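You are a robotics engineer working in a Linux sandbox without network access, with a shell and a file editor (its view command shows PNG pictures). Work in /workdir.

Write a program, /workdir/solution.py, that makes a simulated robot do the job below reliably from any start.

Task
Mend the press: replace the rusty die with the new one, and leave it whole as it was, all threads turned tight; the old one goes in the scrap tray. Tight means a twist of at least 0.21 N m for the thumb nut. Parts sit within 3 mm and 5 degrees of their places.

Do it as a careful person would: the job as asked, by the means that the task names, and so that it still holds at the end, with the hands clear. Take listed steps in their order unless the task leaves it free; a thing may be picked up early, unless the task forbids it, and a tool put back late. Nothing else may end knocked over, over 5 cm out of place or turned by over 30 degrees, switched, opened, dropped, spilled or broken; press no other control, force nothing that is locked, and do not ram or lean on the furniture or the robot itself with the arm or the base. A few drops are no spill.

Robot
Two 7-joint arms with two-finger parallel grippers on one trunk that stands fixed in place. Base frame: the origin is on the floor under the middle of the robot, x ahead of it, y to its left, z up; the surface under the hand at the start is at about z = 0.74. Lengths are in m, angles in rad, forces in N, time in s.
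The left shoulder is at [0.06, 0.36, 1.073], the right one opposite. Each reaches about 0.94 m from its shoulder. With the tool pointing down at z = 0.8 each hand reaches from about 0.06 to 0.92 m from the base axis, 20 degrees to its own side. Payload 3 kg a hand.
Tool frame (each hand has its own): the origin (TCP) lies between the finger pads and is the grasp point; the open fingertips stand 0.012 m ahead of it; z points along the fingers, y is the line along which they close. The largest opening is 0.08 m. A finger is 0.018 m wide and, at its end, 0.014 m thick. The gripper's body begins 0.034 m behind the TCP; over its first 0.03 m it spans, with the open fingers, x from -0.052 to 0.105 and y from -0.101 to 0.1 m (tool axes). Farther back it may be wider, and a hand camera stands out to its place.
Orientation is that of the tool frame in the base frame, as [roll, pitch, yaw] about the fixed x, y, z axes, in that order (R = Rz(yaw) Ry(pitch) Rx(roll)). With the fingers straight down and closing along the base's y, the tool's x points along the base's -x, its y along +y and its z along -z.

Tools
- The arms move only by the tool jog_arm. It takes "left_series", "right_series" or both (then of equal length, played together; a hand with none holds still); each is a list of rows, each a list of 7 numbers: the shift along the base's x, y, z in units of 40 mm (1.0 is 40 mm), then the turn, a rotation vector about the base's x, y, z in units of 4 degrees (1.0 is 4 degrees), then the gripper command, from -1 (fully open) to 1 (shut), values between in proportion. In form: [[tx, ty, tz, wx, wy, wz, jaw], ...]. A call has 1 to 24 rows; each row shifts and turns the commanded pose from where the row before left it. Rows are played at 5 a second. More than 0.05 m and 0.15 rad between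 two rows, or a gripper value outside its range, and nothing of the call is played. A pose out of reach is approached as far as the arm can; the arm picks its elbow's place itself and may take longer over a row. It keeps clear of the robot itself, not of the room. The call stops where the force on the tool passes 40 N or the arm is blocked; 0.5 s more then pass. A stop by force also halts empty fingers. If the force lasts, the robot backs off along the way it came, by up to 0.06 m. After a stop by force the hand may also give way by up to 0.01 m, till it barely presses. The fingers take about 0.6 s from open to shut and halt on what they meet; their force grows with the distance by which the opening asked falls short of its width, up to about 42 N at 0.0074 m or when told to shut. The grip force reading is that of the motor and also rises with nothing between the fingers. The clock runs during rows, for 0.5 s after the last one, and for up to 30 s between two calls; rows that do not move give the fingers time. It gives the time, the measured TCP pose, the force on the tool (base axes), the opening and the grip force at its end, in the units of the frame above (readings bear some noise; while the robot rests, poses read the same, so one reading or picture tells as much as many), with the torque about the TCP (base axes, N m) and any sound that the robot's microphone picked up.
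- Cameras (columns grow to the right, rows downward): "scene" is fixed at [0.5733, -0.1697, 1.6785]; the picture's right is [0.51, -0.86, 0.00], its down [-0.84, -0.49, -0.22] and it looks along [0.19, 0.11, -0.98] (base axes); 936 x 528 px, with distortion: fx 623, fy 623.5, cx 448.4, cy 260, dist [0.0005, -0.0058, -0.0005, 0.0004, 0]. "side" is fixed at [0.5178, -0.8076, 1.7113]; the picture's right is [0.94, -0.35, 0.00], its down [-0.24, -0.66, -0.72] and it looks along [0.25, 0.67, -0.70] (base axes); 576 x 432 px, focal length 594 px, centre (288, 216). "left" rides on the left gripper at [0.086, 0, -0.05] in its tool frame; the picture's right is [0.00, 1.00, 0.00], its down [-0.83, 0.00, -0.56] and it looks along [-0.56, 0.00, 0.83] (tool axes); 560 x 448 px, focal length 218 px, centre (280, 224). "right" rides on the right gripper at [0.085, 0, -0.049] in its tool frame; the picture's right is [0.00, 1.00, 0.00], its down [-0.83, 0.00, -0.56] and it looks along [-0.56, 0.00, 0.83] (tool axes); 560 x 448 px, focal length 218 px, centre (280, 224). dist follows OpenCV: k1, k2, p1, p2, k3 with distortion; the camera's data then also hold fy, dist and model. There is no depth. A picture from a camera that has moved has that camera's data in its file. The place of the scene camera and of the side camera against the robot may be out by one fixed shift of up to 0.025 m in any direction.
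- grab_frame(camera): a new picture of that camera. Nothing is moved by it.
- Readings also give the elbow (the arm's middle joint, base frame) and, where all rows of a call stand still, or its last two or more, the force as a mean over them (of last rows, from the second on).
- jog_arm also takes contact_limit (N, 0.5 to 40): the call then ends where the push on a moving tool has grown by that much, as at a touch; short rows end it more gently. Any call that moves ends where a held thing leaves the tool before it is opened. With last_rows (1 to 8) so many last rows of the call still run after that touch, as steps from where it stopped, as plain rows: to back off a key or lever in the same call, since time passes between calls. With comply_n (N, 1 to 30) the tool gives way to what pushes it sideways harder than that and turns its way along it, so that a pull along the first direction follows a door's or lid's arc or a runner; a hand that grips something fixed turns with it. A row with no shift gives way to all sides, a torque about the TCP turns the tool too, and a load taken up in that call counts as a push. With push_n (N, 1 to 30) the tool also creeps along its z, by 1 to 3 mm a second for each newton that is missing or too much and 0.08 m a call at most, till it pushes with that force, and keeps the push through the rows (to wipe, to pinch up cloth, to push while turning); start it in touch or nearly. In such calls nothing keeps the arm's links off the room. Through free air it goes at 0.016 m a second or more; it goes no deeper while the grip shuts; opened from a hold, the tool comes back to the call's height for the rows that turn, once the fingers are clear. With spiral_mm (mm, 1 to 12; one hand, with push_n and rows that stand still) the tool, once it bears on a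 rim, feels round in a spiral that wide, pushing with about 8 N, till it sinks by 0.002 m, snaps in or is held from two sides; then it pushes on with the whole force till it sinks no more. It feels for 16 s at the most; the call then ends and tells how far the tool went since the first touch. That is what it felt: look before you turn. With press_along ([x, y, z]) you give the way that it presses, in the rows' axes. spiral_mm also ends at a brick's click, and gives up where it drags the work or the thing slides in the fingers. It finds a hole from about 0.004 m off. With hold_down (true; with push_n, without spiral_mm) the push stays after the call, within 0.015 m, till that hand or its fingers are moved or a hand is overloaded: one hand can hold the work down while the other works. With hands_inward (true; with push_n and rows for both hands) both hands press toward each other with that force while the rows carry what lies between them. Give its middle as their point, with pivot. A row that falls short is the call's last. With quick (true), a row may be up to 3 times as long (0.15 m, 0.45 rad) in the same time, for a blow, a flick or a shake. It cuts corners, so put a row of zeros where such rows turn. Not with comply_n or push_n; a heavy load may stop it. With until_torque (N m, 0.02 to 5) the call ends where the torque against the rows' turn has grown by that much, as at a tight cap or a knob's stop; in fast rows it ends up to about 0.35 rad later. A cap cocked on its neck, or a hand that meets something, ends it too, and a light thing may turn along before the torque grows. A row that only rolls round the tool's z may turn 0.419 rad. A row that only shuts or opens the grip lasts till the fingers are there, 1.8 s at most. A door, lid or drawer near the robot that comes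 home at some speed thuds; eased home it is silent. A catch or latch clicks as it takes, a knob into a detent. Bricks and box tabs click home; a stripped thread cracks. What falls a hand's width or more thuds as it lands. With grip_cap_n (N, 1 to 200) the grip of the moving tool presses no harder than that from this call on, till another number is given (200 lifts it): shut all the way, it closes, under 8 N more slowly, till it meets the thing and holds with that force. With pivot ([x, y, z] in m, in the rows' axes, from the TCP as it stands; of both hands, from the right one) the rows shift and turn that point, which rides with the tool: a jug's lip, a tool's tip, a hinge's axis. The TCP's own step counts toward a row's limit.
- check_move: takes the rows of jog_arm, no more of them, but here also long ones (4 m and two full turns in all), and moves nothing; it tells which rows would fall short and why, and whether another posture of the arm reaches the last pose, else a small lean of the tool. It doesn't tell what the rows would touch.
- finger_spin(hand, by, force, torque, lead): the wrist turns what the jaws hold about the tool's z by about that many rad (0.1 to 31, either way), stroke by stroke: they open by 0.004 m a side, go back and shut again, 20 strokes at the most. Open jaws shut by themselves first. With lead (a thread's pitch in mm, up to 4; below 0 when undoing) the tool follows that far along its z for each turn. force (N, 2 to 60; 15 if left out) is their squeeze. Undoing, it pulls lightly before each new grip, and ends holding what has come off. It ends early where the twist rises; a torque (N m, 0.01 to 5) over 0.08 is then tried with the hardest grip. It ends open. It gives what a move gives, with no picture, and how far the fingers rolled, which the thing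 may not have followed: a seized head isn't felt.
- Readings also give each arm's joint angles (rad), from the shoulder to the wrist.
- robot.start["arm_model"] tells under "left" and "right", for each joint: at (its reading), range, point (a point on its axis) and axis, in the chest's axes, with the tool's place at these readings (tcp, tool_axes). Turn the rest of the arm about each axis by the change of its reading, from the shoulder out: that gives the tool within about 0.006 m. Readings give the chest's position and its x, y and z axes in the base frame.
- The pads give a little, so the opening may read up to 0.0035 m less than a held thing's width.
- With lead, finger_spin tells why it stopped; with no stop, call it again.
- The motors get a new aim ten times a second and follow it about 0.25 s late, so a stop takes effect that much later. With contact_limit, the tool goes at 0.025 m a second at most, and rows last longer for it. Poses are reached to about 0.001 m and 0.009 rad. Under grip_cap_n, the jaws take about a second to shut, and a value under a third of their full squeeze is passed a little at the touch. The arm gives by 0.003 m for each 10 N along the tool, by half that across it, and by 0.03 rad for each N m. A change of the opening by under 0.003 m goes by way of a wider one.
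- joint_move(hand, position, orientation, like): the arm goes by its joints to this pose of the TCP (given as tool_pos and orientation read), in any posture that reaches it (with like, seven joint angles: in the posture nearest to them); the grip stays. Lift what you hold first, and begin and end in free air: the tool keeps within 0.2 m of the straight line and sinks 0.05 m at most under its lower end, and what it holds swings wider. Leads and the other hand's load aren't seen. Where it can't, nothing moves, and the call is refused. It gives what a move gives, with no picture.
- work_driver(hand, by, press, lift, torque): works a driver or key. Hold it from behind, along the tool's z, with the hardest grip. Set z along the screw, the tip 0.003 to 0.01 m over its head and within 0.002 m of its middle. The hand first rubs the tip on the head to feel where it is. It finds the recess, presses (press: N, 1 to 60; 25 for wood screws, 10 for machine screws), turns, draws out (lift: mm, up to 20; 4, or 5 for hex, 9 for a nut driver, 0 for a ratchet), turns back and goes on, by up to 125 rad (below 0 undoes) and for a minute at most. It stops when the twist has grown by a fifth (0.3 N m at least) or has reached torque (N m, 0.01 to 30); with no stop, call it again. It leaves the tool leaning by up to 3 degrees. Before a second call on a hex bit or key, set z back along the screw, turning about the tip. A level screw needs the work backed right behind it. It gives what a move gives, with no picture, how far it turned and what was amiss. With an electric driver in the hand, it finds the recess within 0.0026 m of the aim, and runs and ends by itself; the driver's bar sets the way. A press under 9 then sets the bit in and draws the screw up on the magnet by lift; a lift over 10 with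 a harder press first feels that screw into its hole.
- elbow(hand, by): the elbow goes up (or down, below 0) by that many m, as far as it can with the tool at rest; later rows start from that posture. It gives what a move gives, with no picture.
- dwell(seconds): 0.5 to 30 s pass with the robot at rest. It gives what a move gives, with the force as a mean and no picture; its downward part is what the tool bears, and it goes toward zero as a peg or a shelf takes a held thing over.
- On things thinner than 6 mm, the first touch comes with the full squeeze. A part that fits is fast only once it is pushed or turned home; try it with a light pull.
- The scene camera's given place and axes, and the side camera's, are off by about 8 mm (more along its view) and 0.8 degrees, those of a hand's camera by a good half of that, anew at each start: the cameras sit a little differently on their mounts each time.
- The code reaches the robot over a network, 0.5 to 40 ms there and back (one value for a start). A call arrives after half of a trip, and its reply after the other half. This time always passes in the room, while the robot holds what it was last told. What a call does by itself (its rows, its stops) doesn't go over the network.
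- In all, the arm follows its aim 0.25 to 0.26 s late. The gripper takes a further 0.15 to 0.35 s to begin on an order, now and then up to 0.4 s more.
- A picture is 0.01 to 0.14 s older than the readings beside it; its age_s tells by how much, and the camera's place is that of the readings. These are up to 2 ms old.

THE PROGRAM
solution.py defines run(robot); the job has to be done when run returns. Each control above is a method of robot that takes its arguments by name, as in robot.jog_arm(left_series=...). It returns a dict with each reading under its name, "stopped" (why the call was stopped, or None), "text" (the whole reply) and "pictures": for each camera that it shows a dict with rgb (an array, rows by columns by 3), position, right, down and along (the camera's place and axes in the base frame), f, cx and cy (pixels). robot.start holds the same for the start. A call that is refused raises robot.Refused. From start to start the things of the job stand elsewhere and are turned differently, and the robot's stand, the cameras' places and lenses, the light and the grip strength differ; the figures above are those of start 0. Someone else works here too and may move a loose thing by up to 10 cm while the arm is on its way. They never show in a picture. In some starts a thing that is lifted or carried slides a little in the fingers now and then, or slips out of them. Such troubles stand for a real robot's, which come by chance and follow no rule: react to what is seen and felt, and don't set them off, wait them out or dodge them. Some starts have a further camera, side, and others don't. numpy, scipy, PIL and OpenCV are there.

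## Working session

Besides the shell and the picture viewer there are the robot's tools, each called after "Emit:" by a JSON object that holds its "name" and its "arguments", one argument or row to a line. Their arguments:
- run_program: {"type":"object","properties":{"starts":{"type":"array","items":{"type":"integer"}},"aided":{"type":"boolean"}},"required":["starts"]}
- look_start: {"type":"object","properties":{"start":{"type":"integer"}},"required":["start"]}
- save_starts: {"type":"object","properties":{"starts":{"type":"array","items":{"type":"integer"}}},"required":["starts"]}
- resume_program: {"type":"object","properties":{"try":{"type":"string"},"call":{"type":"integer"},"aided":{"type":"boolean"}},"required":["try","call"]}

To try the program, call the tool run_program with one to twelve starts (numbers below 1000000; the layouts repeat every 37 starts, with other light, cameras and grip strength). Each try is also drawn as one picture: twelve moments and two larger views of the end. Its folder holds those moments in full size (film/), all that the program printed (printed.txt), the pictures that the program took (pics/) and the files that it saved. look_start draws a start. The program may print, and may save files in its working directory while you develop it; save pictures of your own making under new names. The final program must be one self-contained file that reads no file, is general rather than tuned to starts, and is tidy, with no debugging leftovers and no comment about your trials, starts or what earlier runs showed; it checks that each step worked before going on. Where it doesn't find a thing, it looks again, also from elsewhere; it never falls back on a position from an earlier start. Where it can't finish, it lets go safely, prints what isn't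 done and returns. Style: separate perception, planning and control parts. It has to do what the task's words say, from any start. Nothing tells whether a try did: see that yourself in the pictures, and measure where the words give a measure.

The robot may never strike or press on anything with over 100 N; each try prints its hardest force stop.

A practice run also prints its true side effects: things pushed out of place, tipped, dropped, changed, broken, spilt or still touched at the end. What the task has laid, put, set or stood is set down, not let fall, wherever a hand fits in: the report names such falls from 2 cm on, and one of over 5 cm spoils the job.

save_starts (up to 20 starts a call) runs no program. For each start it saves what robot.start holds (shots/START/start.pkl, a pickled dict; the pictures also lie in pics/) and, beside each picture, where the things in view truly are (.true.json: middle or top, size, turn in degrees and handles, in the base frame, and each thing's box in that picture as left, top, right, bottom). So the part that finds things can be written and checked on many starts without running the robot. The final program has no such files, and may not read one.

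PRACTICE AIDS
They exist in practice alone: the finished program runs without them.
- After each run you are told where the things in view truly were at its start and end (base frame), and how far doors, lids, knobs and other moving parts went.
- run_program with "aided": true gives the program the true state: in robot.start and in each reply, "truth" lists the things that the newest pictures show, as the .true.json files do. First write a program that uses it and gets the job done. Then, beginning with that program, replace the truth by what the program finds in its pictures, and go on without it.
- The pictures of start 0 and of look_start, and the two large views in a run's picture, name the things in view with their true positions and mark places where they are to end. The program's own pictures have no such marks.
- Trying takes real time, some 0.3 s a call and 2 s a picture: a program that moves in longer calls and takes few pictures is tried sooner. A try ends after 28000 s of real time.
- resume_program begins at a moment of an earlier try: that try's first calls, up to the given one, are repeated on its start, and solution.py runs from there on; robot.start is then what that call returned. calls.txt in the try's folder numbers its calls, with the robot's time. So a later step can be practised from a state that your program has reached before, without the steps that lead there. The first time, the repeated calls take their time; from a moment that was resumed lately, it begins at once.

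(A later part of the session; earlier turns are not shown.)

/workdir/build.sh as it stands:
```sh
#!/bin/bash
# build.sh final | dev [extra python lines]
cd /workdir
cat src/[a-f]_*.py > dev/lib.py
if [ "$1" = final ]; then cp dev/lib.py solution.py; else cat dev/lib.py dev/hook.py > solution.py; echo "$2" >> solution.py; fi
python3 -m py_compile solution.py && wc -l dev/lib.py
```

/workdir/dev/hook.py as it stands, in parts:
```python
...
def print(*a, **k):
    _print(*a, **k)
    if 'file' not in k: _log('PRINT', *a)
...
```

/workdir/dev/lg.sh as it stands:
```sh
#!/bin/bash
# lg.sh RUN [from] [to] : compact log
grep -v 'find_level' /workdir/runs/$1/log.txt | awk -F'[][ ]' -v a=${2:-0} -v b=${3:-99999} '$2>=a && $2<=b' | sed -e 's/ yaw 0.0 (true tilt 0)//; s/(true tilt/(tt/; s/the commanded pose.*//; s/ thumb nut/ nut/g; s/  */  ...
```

Emit:
{"name": "run_program", "arguments": {
  "starts": [222,224,227,228,232,234,237,238,246,247,253,258],
  "aided": true
}}

```text
start 222: the program ran to its end; ended at 721 s after 390 calls; force stops 0; side effects: none; picture: runs/052_start222/film.png
truly, at the start (base frame, m): new die middle [0.838, -0.217, 0.758], turned -125.0 degrees; punch bridge middle [0.768, -0.115, 0.807], turned -90.0 degrees; thumb nut middle [0.768, -0.057, 0.815], turned -90.0 degrees; thumb nut middle [0.768, -0.173, 0.815], turned -90.0 degrees; rusty die middle [0.768, -0.115, 0.765], turned -90.0 degrees; former scrap top [0.828, 0.155, 0.744], turned -90.0 degrees; scrap tray middle [0.828, 0.155, 0.756], turned -90.0 degrees; kitting block middle [0.818, -0.365, 0.749], turned -90.0 degrees
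truly, at the end (base frame, m): new die middle [0.768, -0.116, 0.765], turned -90.0 degrees; punch bridge middle [0.768, -0.115, 0.807], turned -90.0 degrees; thumb nut middle [0.768, -0.057, 0.815], turned -112.0 degrees; thumb nut middle [0.768, -0.173, 0.815], turned -122.0 degrees; rusty die middle [0.828, 0.154, 0.757], turned -90.0 degrees; former scrap top [0.828, 0.155, 0.744], turned -90.0 degrees; kitting block middle [0.818, -0.365, 0.749], turned -90.0 degrees
Trouble: the bridge slipped out of the fingers.
Trouble: the right thumb nut slipped out of the fingers.
Done: the new die is in, both nuts are tight, and the rusty die is in the scrap tray.

start 224: the program ran to its end; ended at 747 s after 412 calls; force stops 0; side effects: none; picture: runs/052_start224/film.png
truly, at the start (base frame, m): new die middle [0.742, -0.233, 0.771], turned -89.0 degrees; punch bridge middle [0.768, 0.035, 0.807], turned -90.0 degrees; thumb nut middle [0.768, 0.093, 0.815], turned -90.0 degrees; thumb nut middle [0.768, -0.023, 0.815], turned -90.0 degrees; rusty die middle [0.768, 0.035, 0.765], turned -90.0 degrees; former scrap top [0.828, 0.305, 0.744], turned -90.0 degrees; scrap tray middle [0.828, 0.305, 0.756], turned -90.0 degrees; kitting block middle [0.767, -0.195, 0.749], turned -98.0 degrees
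truly, at the end (base frame, m): new die middle [0.768, 0.035, 0.765], turned -90.0 degrees; punch bridge middle [0.768, 0.035, 0.807], turned -90.0 degrees; thumb nut middle [0.768, 0.093, 0.815], turned -177.0 degrees; thumb nut middle [0.768, -0.023, 0.815], turned -124.0 degrees; rusty die middle [0.828, 0.306, 0.757], turned -90.0 degrees; former scrap top [0.828, 0.305, 0.744], turned -90.0 degrees; scrap tray middle [0.828, 0.305, 0.756], turned -90.0 degrees
Trouble: the left thumb nut slipped out of the fingers.
Trouble: the rusty die slipped out of the fingers.
Trouble: the right thumb nut slipped out of the fingers.
Done: the new die is in, both nuts are tight, and the rusty die is in the scrap tray.

start 227: the program ran to its end; ended at 740 s after 387 calls; force stops 0; side effects: none; picture: runs/052_start227/film.png
truly, at the start (base frame, m): new die middle [0.862, 0.002, 0.753], turned 91.0 degrees; punch bridge middle [0.768, -0.065, 0.807], turned -90.0 degrees; thumb nut middle [0.768, -0.007, 0.815], turned -90.0 degrees; thumb nut middle [0.768, -0.123, 0.815], turned -90.0 degrees; rusty die middle [0.768, -0.065, 0.765], turned -90.0 degrees; former scrap top [0.828, 0.205, 0.744], turned -90.0 degrees; scrap tray middle [0.828, 0.205, 0.756], turned -90.0 degrees; kitting block middle [0.818, -0.315, 0.749], turned -90.0 degrees
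truly, at the end (base frame, m): new die middle [0.768, -0.065, 0.765], turned 91.0 degrees; punch bridge middle [0.768, -0.065, 0.807], turned -90.0 degrees; thumb nut middle [0.768, -0.007, 0.815], turned -62.0 degrees; thumb nut middle [0.768, -0.123, 0.815], turned -115.0 degrees; rusty die middle [0.826, 0.207, 0.757], turned -98.0 degrees; former scrap top [0.828, 0.205, 0.744], turned -90.0 degrees; kitting block middle [0.818, -0.315, 0.749], turned -90.0 degrees
Trouble: the left thumb nut slipped out of the fingers.
Trouble: the rusty die slipped out of the fingers.
Done: the new die is in, both nuts are tight, and the rusty die is in the scrap tray.

start 228: the program ran to its end; ended at 929 s after 498 calls; force stops 0; side effects: none; picture: runs/052_start228/film.png
truly, at the start (base frame, m): new die middle [0.876, -0.146, 0.753], turned 53.0 degrees; punch bridge middle [0.768, -0.115, 0.807], turned -90.0 degrees; thumb nut middle [0.768, -0.057, 0.815], turned -90.0 degrees; thumb nut middle [0.768, -0.173, 0.815], turned -90.0 degrees; rusty die middle [0.768, -0.115, 0.765], turned -90.0 degrees; former scrap top [0.828, 0.155, 0.744], turned -90.0 degrees; kitting block middle [0.818, -0.365, 0.749], turned -90.0 degrees; scrap tray middle [0.828, 0.155, 0.756], turned -90.0 degrees
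truly, at the end (base frame, m): new die middle [0.768, -0.115, 0.765], turned -90.0 degrees; punch bridge middle [0.768, -0.115, 0.807], turned -90.0 degrees; thumb nut middle [0.768, -0.057, 0.815], turned -84.0 degrees; thumb nut middle [0.768, -0.173, 0.815], turned -80.0 degrees; rusty die middle [0.828, 0.157, 0.757], turned -90.0 degrees; former scrap top [0.828, 0.155, 0.744], turned -90.0 degrees; kitting block middle [0.818, -0.365, 0.749], turned -90.0 degrees
Trouble: the bridge slipped out of the fingers.
Trouble: the new die slipped out of the fingers.
Trouble: the right thumb nut slipped out of the fingers.
Trouble: the left thumb nut is not where it was.
Done: the new die is in, both nuts are tight, and the rusty die is in the scrap tray.

start 232: the program ran to its end; ended at 711 s after 383 calls; force stops 0; side effects: none; picture: runs/052_start232/film.png
truly, at the start (base frame, m): new die middle [0.718, -0.231, 0.753], turned -98.0 degrees; punch bridge middle [0.768, -0.065, 0.807], turned -90.0 degrees; thumb nut middle [0.768, -0.007, 0.815], turned -90.0 degrees; thumb nut middle [0.768, -0.123, 0.815], turned -90.0 degrees; rusty die middle [0.768, -0.065, 0.765], turned -90.0 degrees; former scrap top [0.828, 0.205, 0.744], turned -90.0 degrees; scrap tray middle [0.828, 0.205, 0.756], turned -90.0 degrees
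truly, at the end (base frame, m): new die middle [0.768, -0.065, 0.765], turned -90.0 degrees; punch bridge middle [0.768, -0.065, 0.807], turned -90.0 degrees; thumb nut middle [0.768, -0.007, 0.815], turned -128.0 degrees; thumb nut middle [0.768, -0.123, 0.815], turned -151.0 degrees; rusty die middle [0.826, 0.204, 0.757], turned -88.0 degrees; former scrap top [0.828, 0.205, 0.744], turned -90.0 degrees; kitting block middle [0.818, -0.315, 0.749], turned -90.0 degrees
Trouble: the left thumb nut slipped out of the fingers.
Trouble: the rusty die slipped out of the fingers.
Done: the new die is in, both nuts are tight, and the rusty die is in the scrap tray.

start 234: the program ran to its end; ended at 984 s after 495 calls; force stops 0; side effects: none; picture: runs/052_start234/film.png
truly, at the start (base frame, m): new die middle [0.699, -0.224, 0.753], turned 46.0 degrees; punch bridge middle [0.768, -0.015, 0.807], turned -90.0 degrees; thumb nut middle [0.768, 0.043, 0.815], turned -90.0 degrees; thumb nut middle [0.768, -0.073, 0.815], turned -90.0 degrees; rusty die middle [0.768, -0.015, 0.765], turned -90.0 degrees; former scrap top [0.828, 0.255, 0.744], turned -90.0 degrees; kitting block middle [0.818, -0.265, 0.749], turned -90.0 degrees; scrap tray middle [0.828, 0.255, 0.756], turned -90.0 degrees
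truly, at the end (base frame, m): new die middle [0.768, -0.016, 0.765], turned 90.0 degrees; punch bridge middle [0.768, -0.015, 0.807], turned -90.0 degrees; thumb nut middle [0.768, 0.043, 0.815], turned 24.0 degrees; thumb nut middle [0.768, -0.073, 0.815], turned 171.0 degrees; rusty die middle [0.818, 0.254, 0.757], turned 94.0 degrees; former scrap top [0.828, 0.255, 0.744], turned -90.0 degrees
Trouble: the right thumb nut slipped out of the fingers.
Trouble: the left thumb nut slipped out of the fingers.
Trouble: the bridge slipped out of the fingers.
Trouble: the bridge lay where no hand could take it.
Trouble: the rusty die slipped out of the fingers.
Trouble: the bridge slipped out of the fingers.
Trouble: the bridge slipped out of the fingers.
Trouble: the right thumb nut is not where it was.
Trouble: the left thumb nut is not where it was.
Done: the new die is in, both nuts are tight, and the rusty die is in the scrap tray.

start 237: the program ran to its end; ended at 888 s after 464 calls; force stops 0; side effects: none; picture: runs/052_start237/film.png
truly, at the start (base frame, m): new die middle [0.883, -0.303, 0.753], turned -46.0 degrees; punch bridge middle [0.768, -0.015, 0.807], turned -90.0 degrees; thumb nut middle [0.768, 0.043, 0.815], turned -90.0 degrees; thumb nut middle [0.768, -0.073, 0.815], turned -90.0 degrees; rusty die middle [0.768, -0.015, 0.765], turned -90.0 degrees; former scrap top [0.828, 0.255, 0.744], turned -90.0 degrees; kitting block middle [0.818, -0.265, 0.749], turned -90.0 degrees; scrap tray middle [0.828, 0.255, 0.756], turned -90.0 degrees
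truly, at the end (base frame, m): new die middle [0.768, -0.015, 0.765], turned -90.0 degrees; punch bridge middle [0.768, -0.015, 0.807], turned -90.0 degrees; thumb nut middle [0.768, 0.043, 0.815], turned -62.0 degrees; thumb nut middle [0.768, -0.073, 0.815], turned 50.0 degrees; rusty die middle [0.828, 0.254, 0.757], turned -131.0 degrees; former scrap top [0.828, 0.255, 0.744], turned -90.0 degrees
Trouble: the right thumb nut slipped out of the fingers.
Trouble: the left thumb nut slipped out of the fingers.
Trouble: the bridge slipped out of the fingers.
Trouble: the right thumb nut is not where it was.
Trouble: the rusty die is not where it was.
Done: the new die is in, both nuts are tight, and the rusty die is in the scrap tray.

start 238: the program ran to its end; ended at 789 s after 418 calls; force stops 0; side effects: none; picture: runs/052_start238/film.png
truly, at the start (base frame, m): new die middle [0.773, -0.344, 0.753], turned -4.0 degrees; punch bridge middle [0.768, -0.015, 0.807], turned -90.0 degrees; thumb nut middle [0.768, 0.043, 0.815], turned -90.0 degrees; thumb nut middle [0.768, -0.073, 0.815], turned -90.0 degrees; rusty die middle [0.768, -0.015, 0.765], turned -90.0 degrees; former scrap top [0.828, 0.255, 0.744], turned -90.0 degrees; kitting block middle [0.818, -0.265, 0.749], turned -90.0 degrees; scrap tray middle [0.828, 0.255, 0.756], turned -90.0 degrees
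truly, at the end (base frame, m): new die middle [0.768, -0.015, 0.765], turned 90.0 degrees; punch bridge middle [0.768, -0.015, 0.807], turned -90.0 degrees; thumb nut middle [0.768, 0.043, 0.815], turned 146.0 degrees; thumb nut middle [0.768, -0.073, 0.815], turned -144.0 degrees; rusty die middle [0.829, 0.254, 0.757], turned -130.0 degrees; former scrap top [0.828, 0.255, 0.744], turned -90.0 degrees
Trouble: the right thumb nut slipped out of the fingers.
Trouble: the rusty die slipped out of the fingers.
Trouble: the bridge is not where it was.
Done: the new die is in, both nuts are tight, and the rusty die is in the scrap tray.

start 246: the program ran to its end; ended at 733 s after 388 calls; force stops 0; side effects: none; picture: runs/052_start246/film.png
truly, at the start (base frame, m): new die middle [0.841, -0.222, 0.753], turned -4.0 degrees; punch bridge middle [0.768, -0.215, 0.807], turned -90.0 degrees; thumb nut middle [0.768, -0.157, 0.815], turned -90.0 degrees; thumb nut middle [0.768, -0.273, 0.815], turned -90.0 degrees; rusty die middle [0.768, -0.215, 0.765], turned -90.0 degrees; former scrap top [0.828, 0.055, 0.744], turned -90.0 degrees
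truly, at the end (base frame, m): new die middle [0.768, -0.215, 0.765], turned 90.0 degrees; punch bridge middle [0.768, -0.215, 0.807], turned -90.0 degrees; thumb nut middle [0.768, -0.157, 0.815], turned -93.0 degrees; thumb nut middle [0.768, -0.273, 0.815], turned -42.0 degrees; rusty die middle [0.806, 0.09, 0.757], turned -159.0 degrees; former scrap top [0.828, 0.055, 0.744], turned -90.0 degrees; kitting block middle [0.818, -0.465, 0.749], turned -90.0 degrees
Trouble: the bridge slipped out of the fingers.
Trouble: the rusty die slipped out of the fingers.
Trouble: the new die slipped out of the fingers.
Done: the new die is in, both nuts are tight, and the rusty die is in the scrap tray.

start 247: the program ran to its end; ended at 897 s after 509 calls; force stops 0; side effects: none; picture: runs/052_start247/film.png
truly, at the start (base frame, m): new die middle [0.851, 0.02, 0.753], turned -92.0 degrees; punch bridge middle [0.768, -0.015, 0.807], turned -90.0 degrees; thumb nut middle [0.768, 0.043, 0.815], turned -90.0 degrees; thumb nut middle [0.768, -0.073, 0.815], turned -90.0 degrees; rusty die middle [0.768, -0.015, 0.765], turned -90.0 degrees; former scrap top [0.828, 0.255, 0.744], turned -90.0 degrees; kitting block middle [0.818, -0.265, 0.749], turned -90.0 degrees
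truly, at the end (base frame, m): new die middle [0.768, -0.015, 0.765], turned 90.0 degrees; punch bridge middle [0.768, -0.015, 0.807], turned -90.0 degrees; thumb nut middle [0.707, 0.149, 0.747], turned -65.0 degrees; thumb nut middle [0.731, -0.375, 0.754], turned -89.0 degrees; rusty die middle [0.829, 0.255, 0.757], turned -90.0 degrees; former scrap top [0.828, 0.255, 0.744], turned -90.0 degrees
Trouble: the right thumb nut slipped out of the fingers.
Trouble: the bridge slipped out of the fingers.
Trouble: the new die slipped out of the fingers.
Trouble: the hand met something on its way to a grasp.
Trouble: the hand met something on its way to a grasp.
Trouble: the right thumb nut lay where no hand could take it.
Trouble: the right thumb nut lay where no hand could take it.
Trouble: the right thumb nut lay where no hand could take it.
Trouble: the right thumb nut lay where no hand could take it.
Trouble: the right thumb nut lay where no hand could take it.
Trouble: the right thumb nut lay where no hand could take it.
Trouble: the right thumb nut lay where no hand could take it.
Trouble: the right thumb nut lay where no hand could take it.
Trouble: the right thumb nut lay where no hand could take it.
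Trouble: the right thumb nut lay where no hand could take it.
Trouble: the right thumb nut lay where no hand could take it.
Trouble: the right thumb nut lay where no hand could take it.
Stopped: the same stage went wrong again and again. Not done: screw the right thumb nut on tight; screw the left thumb nut on tight.

start 253: the program ran to its end; ended at 789 s after 425 calls; force stops 0; side effects: none; picture: runs/052_start253/film.png
truly, at the start (base frame, m): new die middle [0.837, -0.037, 0.76], turned -35.0 degrees; punch bridge middle [0.768, -0.115, 0.807], turned -90.0 degrees; thumb nut middle [0.768, -0.057, 0.815], turned -90.0 degrees; thumb nut middle [0.768, -0.173, 0.815], turned -90.0 degrees; rusty die middle [0.768, -0.115, 0.765], turned -90.0 degrees; former scrap top [0.828, 0.155, 0.744], turned -90.0 degrees; kitting block middle [0.818, -0.365, 0.749], turned -90.0 degrees; scrap tray middle [0.828, 0.155, 0.756], turned -90.0 degrees
truly, at the end (base frame, m): new die middle [0.768, -0.115, 0.765], turned -90.0 degrees; punch bridge middle [0.768, -0.115, 0.807], turned -90.0 degrees; thumb nut middle [0.768, -0.057, 0.815], turned -60.0 degrees; thumb nut middle [0.768, -0.173, 0.815], turned -60.0 degrees; rusty die middle [0.825, 0.156, 0.757], turned -90.0 degrees; former scrap top [0.828, 0.155, 0.744], turned -90.0 degrees; kitting block middle [0.818, -0.365, 0.749], turned -90.0 degrees
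Trouble: the right thumb nut slipped out of the fingers.
Trouble: the fingers shut to 45 mm, not to 40 mm.
Trouble: the new die is not where it was.
Trouble: the new die slipped out of the fingers.
Trouble: the left thumb nut slipped out of the fingers.
Done: the new die is in, both nuts are tight, and the rusty die is in the scrap tray.

start 258: the program ran to its end; ended at 762 s after 409 calls; force stops 0; side effects: none; picture: runs/052_start258/film.png
truly, at the start (base frame, m): new die middle [0.809, -0.07, 0.753], turned 4.0 degrees; punch bridge middle [0.768, 0.085, 0.807], turned -90.0 degrees; thumb nut middle [0.768, 0.143, 0.815], turned -90.0 degrees; thumb nut middle [0.768, 0.027, 0.815], turned -90.0 degrees; rusty die middle [0.768, 0.085, 0.765], turned -90.0 degrees; former scrap top [0.828, 0.355, 0.744], turned -90.0 degrees; kitting block middle [0.818, -0.165, 0.749], turned -90.0 degrees
truly, at the end (base frame, m): new die middle [0.768, 0.085, 0.765], turned -90.0 degrees; punch bridge middle [0.768, 0.085, 0.807], turned -90.0 degrees; thumb nut middle [0.768, 0.143, 0.815], turned -18.0 degrees; thumb nut middle [0.768, 0.027, 0.815], turned -99.0 degrees; rusty die middle [0.828, 0.355, 0.757], turned -90.0 degrees; former scrap top [0.828, 0.355, 0.744], turned -90.0 degrees; scrap tray middle [0.828, 0.355, 0.756], turned -90.0 degrees
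Trouble: the bridge slipped out of the fingers.
Trouble: the right thumb nut slipped out of the fingers.
Done: the new die is in, both nuts are tight, and the rusty die is in the scrap tray.
```

```bash
cd /workdir; ./build.sh final >/dev/null; grep -n "=====" runs/052_start247/log.txt | cut -c1-90; dev/lg.sh 052_start247 60 110 | head -40; echo ...; dev/lg.sh 052_start247 275 420 | head -70
```

```text
1:[0 0s] ===== survey [] real 0
21:[26 52s] ===== take_off ['right thumb nut'] real 164
33:[128 266s] ===== take_off ['left thumb nut'] real 306
37:[181 370s] ===== set_aside ['bridge'] real 373
44:[209 439s] ===== set_aside ['right thumb nut'] real 500
45:[209 439s] ===== set_aside ['left thumb nut'] real 500
46:[209 439s] ===== scrap [] real 500
55:[239 482s] ===== put_back ['new die'] real 525
85:[340 650s] ===== put_back ['bridge'] real 666
89:[361 677s] ===== fasten ['right thumb nut'] real 688
[74 164s] best_placing right nut [0.698 -0.18 0.7557] att [0. -0. -173.] tilt 0 yaw -83 
[74 164s] STRESS drop right nut
[75 168s] PRINT Trouble: the right nut slipped out of the fingers.
[81 176s] recognise right nut [79, 81] 0.25/0.20 [0.7701 -0.0222 0.8152] yaw -137.5 tilt 180.0 ERR [2.1 -65.2 0.2] (3.5s)
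[90 199s] recognise right nut [84, 87, 89] 0.38/0.36 [0.9765 0.1312 0.755 ] yaw -4.8 tilt 90.0 ERR [208.5 88.2 -60. ] ; 0.32/0.30 [0.9955 -0.4705 0.755 ] yaw -83.7 tilt 90.0 ERR [234.5 -383.
[94 212s] recognise right nut [92, 94] 0.29/0.26 [0.9741 0.1359 0.755 ] yaw -170.9 tilt 90.0 ERR [206.1 92.9 -60. ] (3.3s)
[100 219s] recognise right nut [96, 98, 100] 0.31/0.28 [0.8492 0.0528 0.7554] yaw 178.0 tilt 134.9 ERR [81.2 9.8 -59.6] (4.4s)
[110 234s] recognise right nut [102, 104, 106, 108, 110] 0.21/0.19 [0.8527 0.0509 0.755 ] yaw 166.6 tilt 90.0 ERR [84.7 7.9 -60. ] (6.9s)
...
[276 557s] confirm new die 0.66 gap 1.4 mm 0.5 deg [0.7687 -0.3783 0.7537] yaw 6.5 tilt 0.0 ERR [-0.3 -0.3 0.7] yaw 0.5 (tt 0)
[280 561s] PRINT Trouble: the hand met something on its way to a grasp.
[285 566s] recognise new die [283, 285] 0.57/0.36 [0.7687 -0.378 0.7537] yaw 6.6 tilt 0.0 ERR [-0.3 0. 0.7] yaw 0.6 (tt 0) (4.7s)
[285 566s] best_any_grasp new die right w 0.026 att [0. 0. -83.] room 0.0258 spare 0.085 
[287 575s] confirm new die 0.63 gap 0.2 mm 0.4 deg [0.7685 -0.3781 0.7537] yaw 6.2 tilt 0.0 ERR [-0.5 -0.1 0.7] yaw 0.2 (tt 0)
[291 579s] PRINT Trouble: the hand met something on its way to a grasp.
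[296 585s] recognise new die [294, 296] 0.58/0.39 [0.7685 -0.3782 0.7537] yaw 6.4 tilt 0.0 ERR [-0.5 -0.2 0.7] yaw 0.4 (tt 0) (4.0s)
[296 585s] best_any_grasp new die right w 0.040 att [0. 0. 6.] room 0.0253 spare 0.085 
[298 591s] confirm new die 0.64 gap 0.6 mm 0.5 deg [0.7692 -0.3781 0.7537] yaw 5.9 tilt 0.0 ERR [0.2 -0.1 0.7] yaw -0.1 (tt 0)
[302 597s] best_placing new die [0.7672 -0.3801 0.7658] att [0. -0. 6.] tilt 0 yaw 6 
[304 598s] find_held new die 0.61 d [0. 0.2 -0.2] ang 0.0 [0.767 -0.3806 0.7841] yaw 5.5 tilt 0.1 ERR [-0. 0.4 1.1] yaw -0.5 (tt 0) 
[308 603s] best_any_grasp new die right w 0.040 att [0. 0. 6.] room 0.0258 spare 0.085 
[310 605s] confirm new die 0.67 gap 1.2 mm 0.2 deg [0.7697 -0.3792 0.7537] yaw 5.5 tilt 0.0 ERR [0.7 0.8 0.7] yaw -0.5 (tt 0)
[316 614s] best_placing new die [0.7076 -0.41 0.7663] att [0. -0. 5.] tilt 0 yaw 5 
[318 616s] find_held new die 0.65 d [0. 0.4 -0.3] ang 0.0 [0.7064 -0.4125 0.7835] yaw 5.2 tilt 0.1 ERR [0.4 0.5 0.5] yaw 0.2 (tt 0) 
[324 624s] confirm new die 0.60 gap 0.4 mm 0.5 deg [0.7079 -0.4074 0.7537] yaw 5.7 tilt 0.0 ERR [-0.1 0.6 0.7] yaw 0.7 (tt 0)
[332 637s] find_held new die 0.60 d [0. 1.2 -0.7] ang 0.1 [0.7667 -0.0183 0.8366] yaw 179.8 tilt 0.3 ERR [-0.3 -0.3 0.6] yaw -0.2 (tt 1) 
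[340 650s] confirm new die 0.60 gap 0.5 mm 0.5 deg [0.7681 -0.0155 0.7657] yaw 0.5 tilt 0.0 ERR [0.1 -0.5 0.7] yaw 0.5 (tt 0)
[340 650s] ===== put_back ['bridge'] real 666
[342 653s] confirm bridge 0.70 gap 0.3 mm 0.2 deg [0.7073 -0.2401 0.7732] yaw -0.1 tilt 0.0 ERR [0.3 -0.1 0.2] yaw -0.1 (tt 0)
[353 666s] find_held bridge 0.54 d [0. 0.8 0. ] ang 0.0 [0.765 -0.013 0.8674] yaw -0.1 tilt 0.0 ERR [0. 0. 0.4] yaw -0.1 (tt 0) 
[361 677s] confirm bridge 0.73 gap 0.6 mm 0.0 deg [0.7685 -0.0151 0.8072] yaw -0.0 tilt 0.0 ERR [0.5 -0.1 0.2] yaw -0.0 (tt 0)
[361 677s] ===== fasten ['right nut'] real 688
[361 677s] best_any_grasp None (1.4s)
[361 677s] dragging None (0.7s)
[361 677s] PRINT Trouble: the right nut lay where no hand could take it.
[366 687s] recognise right nut [364, 366] 0.42/0.39 [1.0242 -0.4857 0.7532] yaw -34.5 tilt 140.5 ERR [293.2 -110.7 -0.8] yaw 0.0 (tt 90) (4.4s)
[372 693s] recognise right nut [368, 370, 372] 0.42/0.38 [1.0188 -0.4948 0.7567] yaw -170.3 tilt 139.3 ERR [287.8 -119.8 2.7] yaw 0.0 (tt 90) (6.8s)
[378 702s] recognise right nut [374, 376, 378] 0.37/0.37 [1.0204 -0.4885 0.7472] yaw -21.5 tilt 0.0 ERR [289.4 -113.5 -6.8] yaw 0.0 (tt 90) (3.6s)
[378 702s] best_any_grasp None (1.4s)
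[378 702s] dragging None (0.8s)
[378 702s] PRINT Trouble: the right nut lay where no hand could take it.
[383 712s] recognise right nut [381, 383] 0.43/0.41 [1.0206 -0.4656 0.7472] yaw -2.3 tilt 0.0 ERR [289.6 -90.6 -6.8] yaw 0.0 (tt 90) (3.1s)
[389 718s] recognise right nut [385, 387, 389] 0.39/0.39 [1.0234 -0.4963 0.7472] yaw 3.5 tilt 0.0 ERR [292.4 -121.3 -6.8] yaw 0.0 (tt 90) (4.0s)
[395 726s] recognise right nut [391, 393, 395] 0.40/0.37 [1.0211 -0.4977 0.756 ] yaw -177.9 tilt 140.3 ERR [290.1 -122.7 2. ] yaw 0.0 (tt 90) (3.7s)
[395 726s] best_any_grasp None (1.1s)
[395 726s] dragging None (0.6s)
[395 726s] PRINT Trouble: the right nut lay where no hand could take it.
[400 736s] recognise right nut [398, 400] 0.46/0.38 [1.0157 -0.462 0.7579] yaw -37.1 tilt 141.5 ERR [284.7 -87. 3.9] yaw 0.0 (tt 90) (3.0s)
[400 736s] best_any_grasp None (1.2s)
[400 736s] dragging None (0.7s)
[400 736s] PRINT Trouble: the right nut lay where no hand could take it.
[405 745s] recognise right nut [403, 405] 0.32/0.31 [1.0219 -0.5024 0.7472] yaw -23.0 tilt 0.0 ERR [290.9 -127.4 -6.8] yaw 0.0 (tt 90) (3.0s)
[411 752s] recognise right nut [407, 409, 411] 0.38/0.38 [1.018 -0.492 0.755] yaw 90.4 tilt 90.0 ERR [287. -117. 1.] yaw 0.0 (tt 90) (4.5s)
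[417 759s] recognise right nut [413, 415, 417] 0.42/0.37 [1.0217 -0.4997 0.7548] yaw -165.0 tilt 140.1 ERR [290.7 -124.7 0.8] yaw 0.0 (tt 90) (2.8s)
[417 759s] best_any_grasp None (0.9s)
[417 759s] dragging None (0.6s)
[417 759s] PRINT Trouble: the right nut lay where no hand could take it.
```

View /workdir/runs/052_start247/film.png

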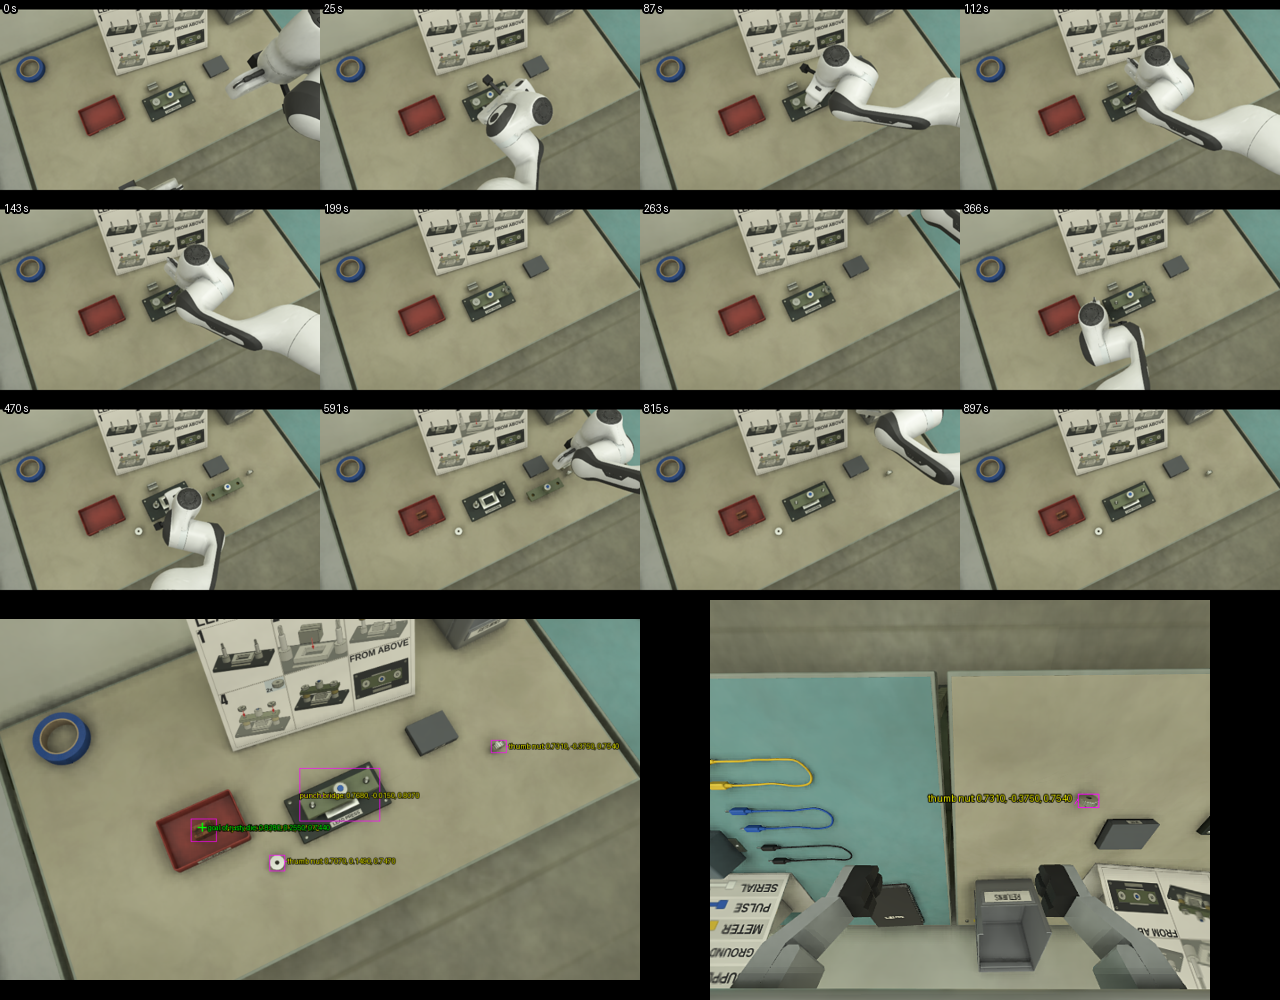

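```bash
cd /workdir && W=260 dev/lg.sh 052_start247 110 128; dev/lg.sh 052_start247 181 209; python3 - <<'E'
from PIL import Image, ImageDraw
import glob
fs=[f for f in sorted(glob.glob('runs/052_start247/pics/*.png')) if 95<=int(f.split('/')[-1][:3])<=150 and 'side' not in f]
W,H,N=320,256,5
im=Image.new('RGB',(W*N,H*((len(fs)+N-1)//N)))
for i,f in enumerate(fs):
    p=Image.open(f).convert('RGB').resize((W,H)); ImageDraw.Draw(p).text((3,3),f.split('/')[-1],fill=(255,255,0))
    im.paste(p,(W*(i%N),H*(i//N)))
im.save('dev/m247.png'); print(im.size)
import pickle
for n in (79,81,89,100,110,119,126,200,207):
    for f in glob.glob(f'runs/052_start247/v{n:04d}.pkl'):
        print(n,[(t['centre'],t['tilt']) for t in pickle.load(open(f,'rb'))['truth'] if t['name']=='thumb nut'])
E
```

```text
[110 234s] recognise right nut [102, 104, 106, 108, 110] 0.21/0.19 [0.8527 0.0509 0.755 ] yaw 166.6 tilt 90.0 ERR [84.7 7.9 -60. ] (6.9s)
[116 252s] recognise right nut [114, 116] 0.37/0.34 [1.0264 -0.4799 0.7472] yaw -3.7 tilt 0.0 ERR [265.4 -392.9 -71.8] yaw 0.0 (tt 39) (3.3s)
[122 258s] recognise right nut [118, 120, 122] 0.38/0.36 [1.022 -0.4969 0.7472] yaw -10.3 tilt 0.0 ERR [261. -409.9 -71.8] yaw 0.0 (tt 39) (4.3s)
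[128 266s] recognise right nut [124, 126, 128] 0.38/0.37 [1.0223 -0.4933 0.7472] yaw -14.9 tilt 0.0 ERR [261.3 -406.3 -71.8] yaw 0.0 (tt 39) (4.0s)
[128 266s] ===== take_off ['left nut'] real 306
[181 370s] ===== set_aside ['bridge'] real 373
[190 387s] best_placing bridge [0.7079 -0.2397 0.7779] att [0. -0. 90.] tilt 0 yaw 0 
[190 387s] STRESS drop bridge
[191 392s] PRINT Trouble: the bridge slipped out of the fingers.
[197 400s] recognise bridge [195, 197] 0.75/0.20 [0.7685 -0.0155 0.8081] yaw -0.0 tilt 0.0 ERR [0.5 0.5 1.1] yaw -0.0 (tt 0) (89.3s)
[203 430s] best_placing bridge [0.7079 -0.2394 0.7784] att [-0. -0. 90.] tilt 0 yaw 0 
[205 434s] find_held bridge 0.55 d [0. 1. 0.4] ang 0.0 [0.7055 -0.2408 0.8016] yaw 0.1 tilt 0.0 ERR [-0.5 0.2 0.6] yaw 0.1 (tt 0) (1.2s)
[209 439s] ===== set_aside ['right nut'] real 500
[209 439s] ===== set_aside ['left nut'] real 500
[209 439s] ===== scrap [] real 500
(1600, 1280)
79 [([0.768, 0.043, 0.815], 0), ([0.761, -0.087, 0.819], 39)]
81 [([0.768, 0.043, 0.815], 0), ([0.761, -0.087, 0.819], 39)]
89 [([0.768, 0.043, 0.815], 0), ([0.761, -0.087, 0.819], 39)]
100 [([0.768, 0.043, 0.815], 0), ([0.761, -0.087, 0.819], 39)]
110 [([0.768, 0.043, 0.815], 0), ([0.761, -0.087, 0.819], 39)]
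126 [([0.768, 0.043, 0.815], 0), ([0.761, -0.087, 0.819], 39)]
```

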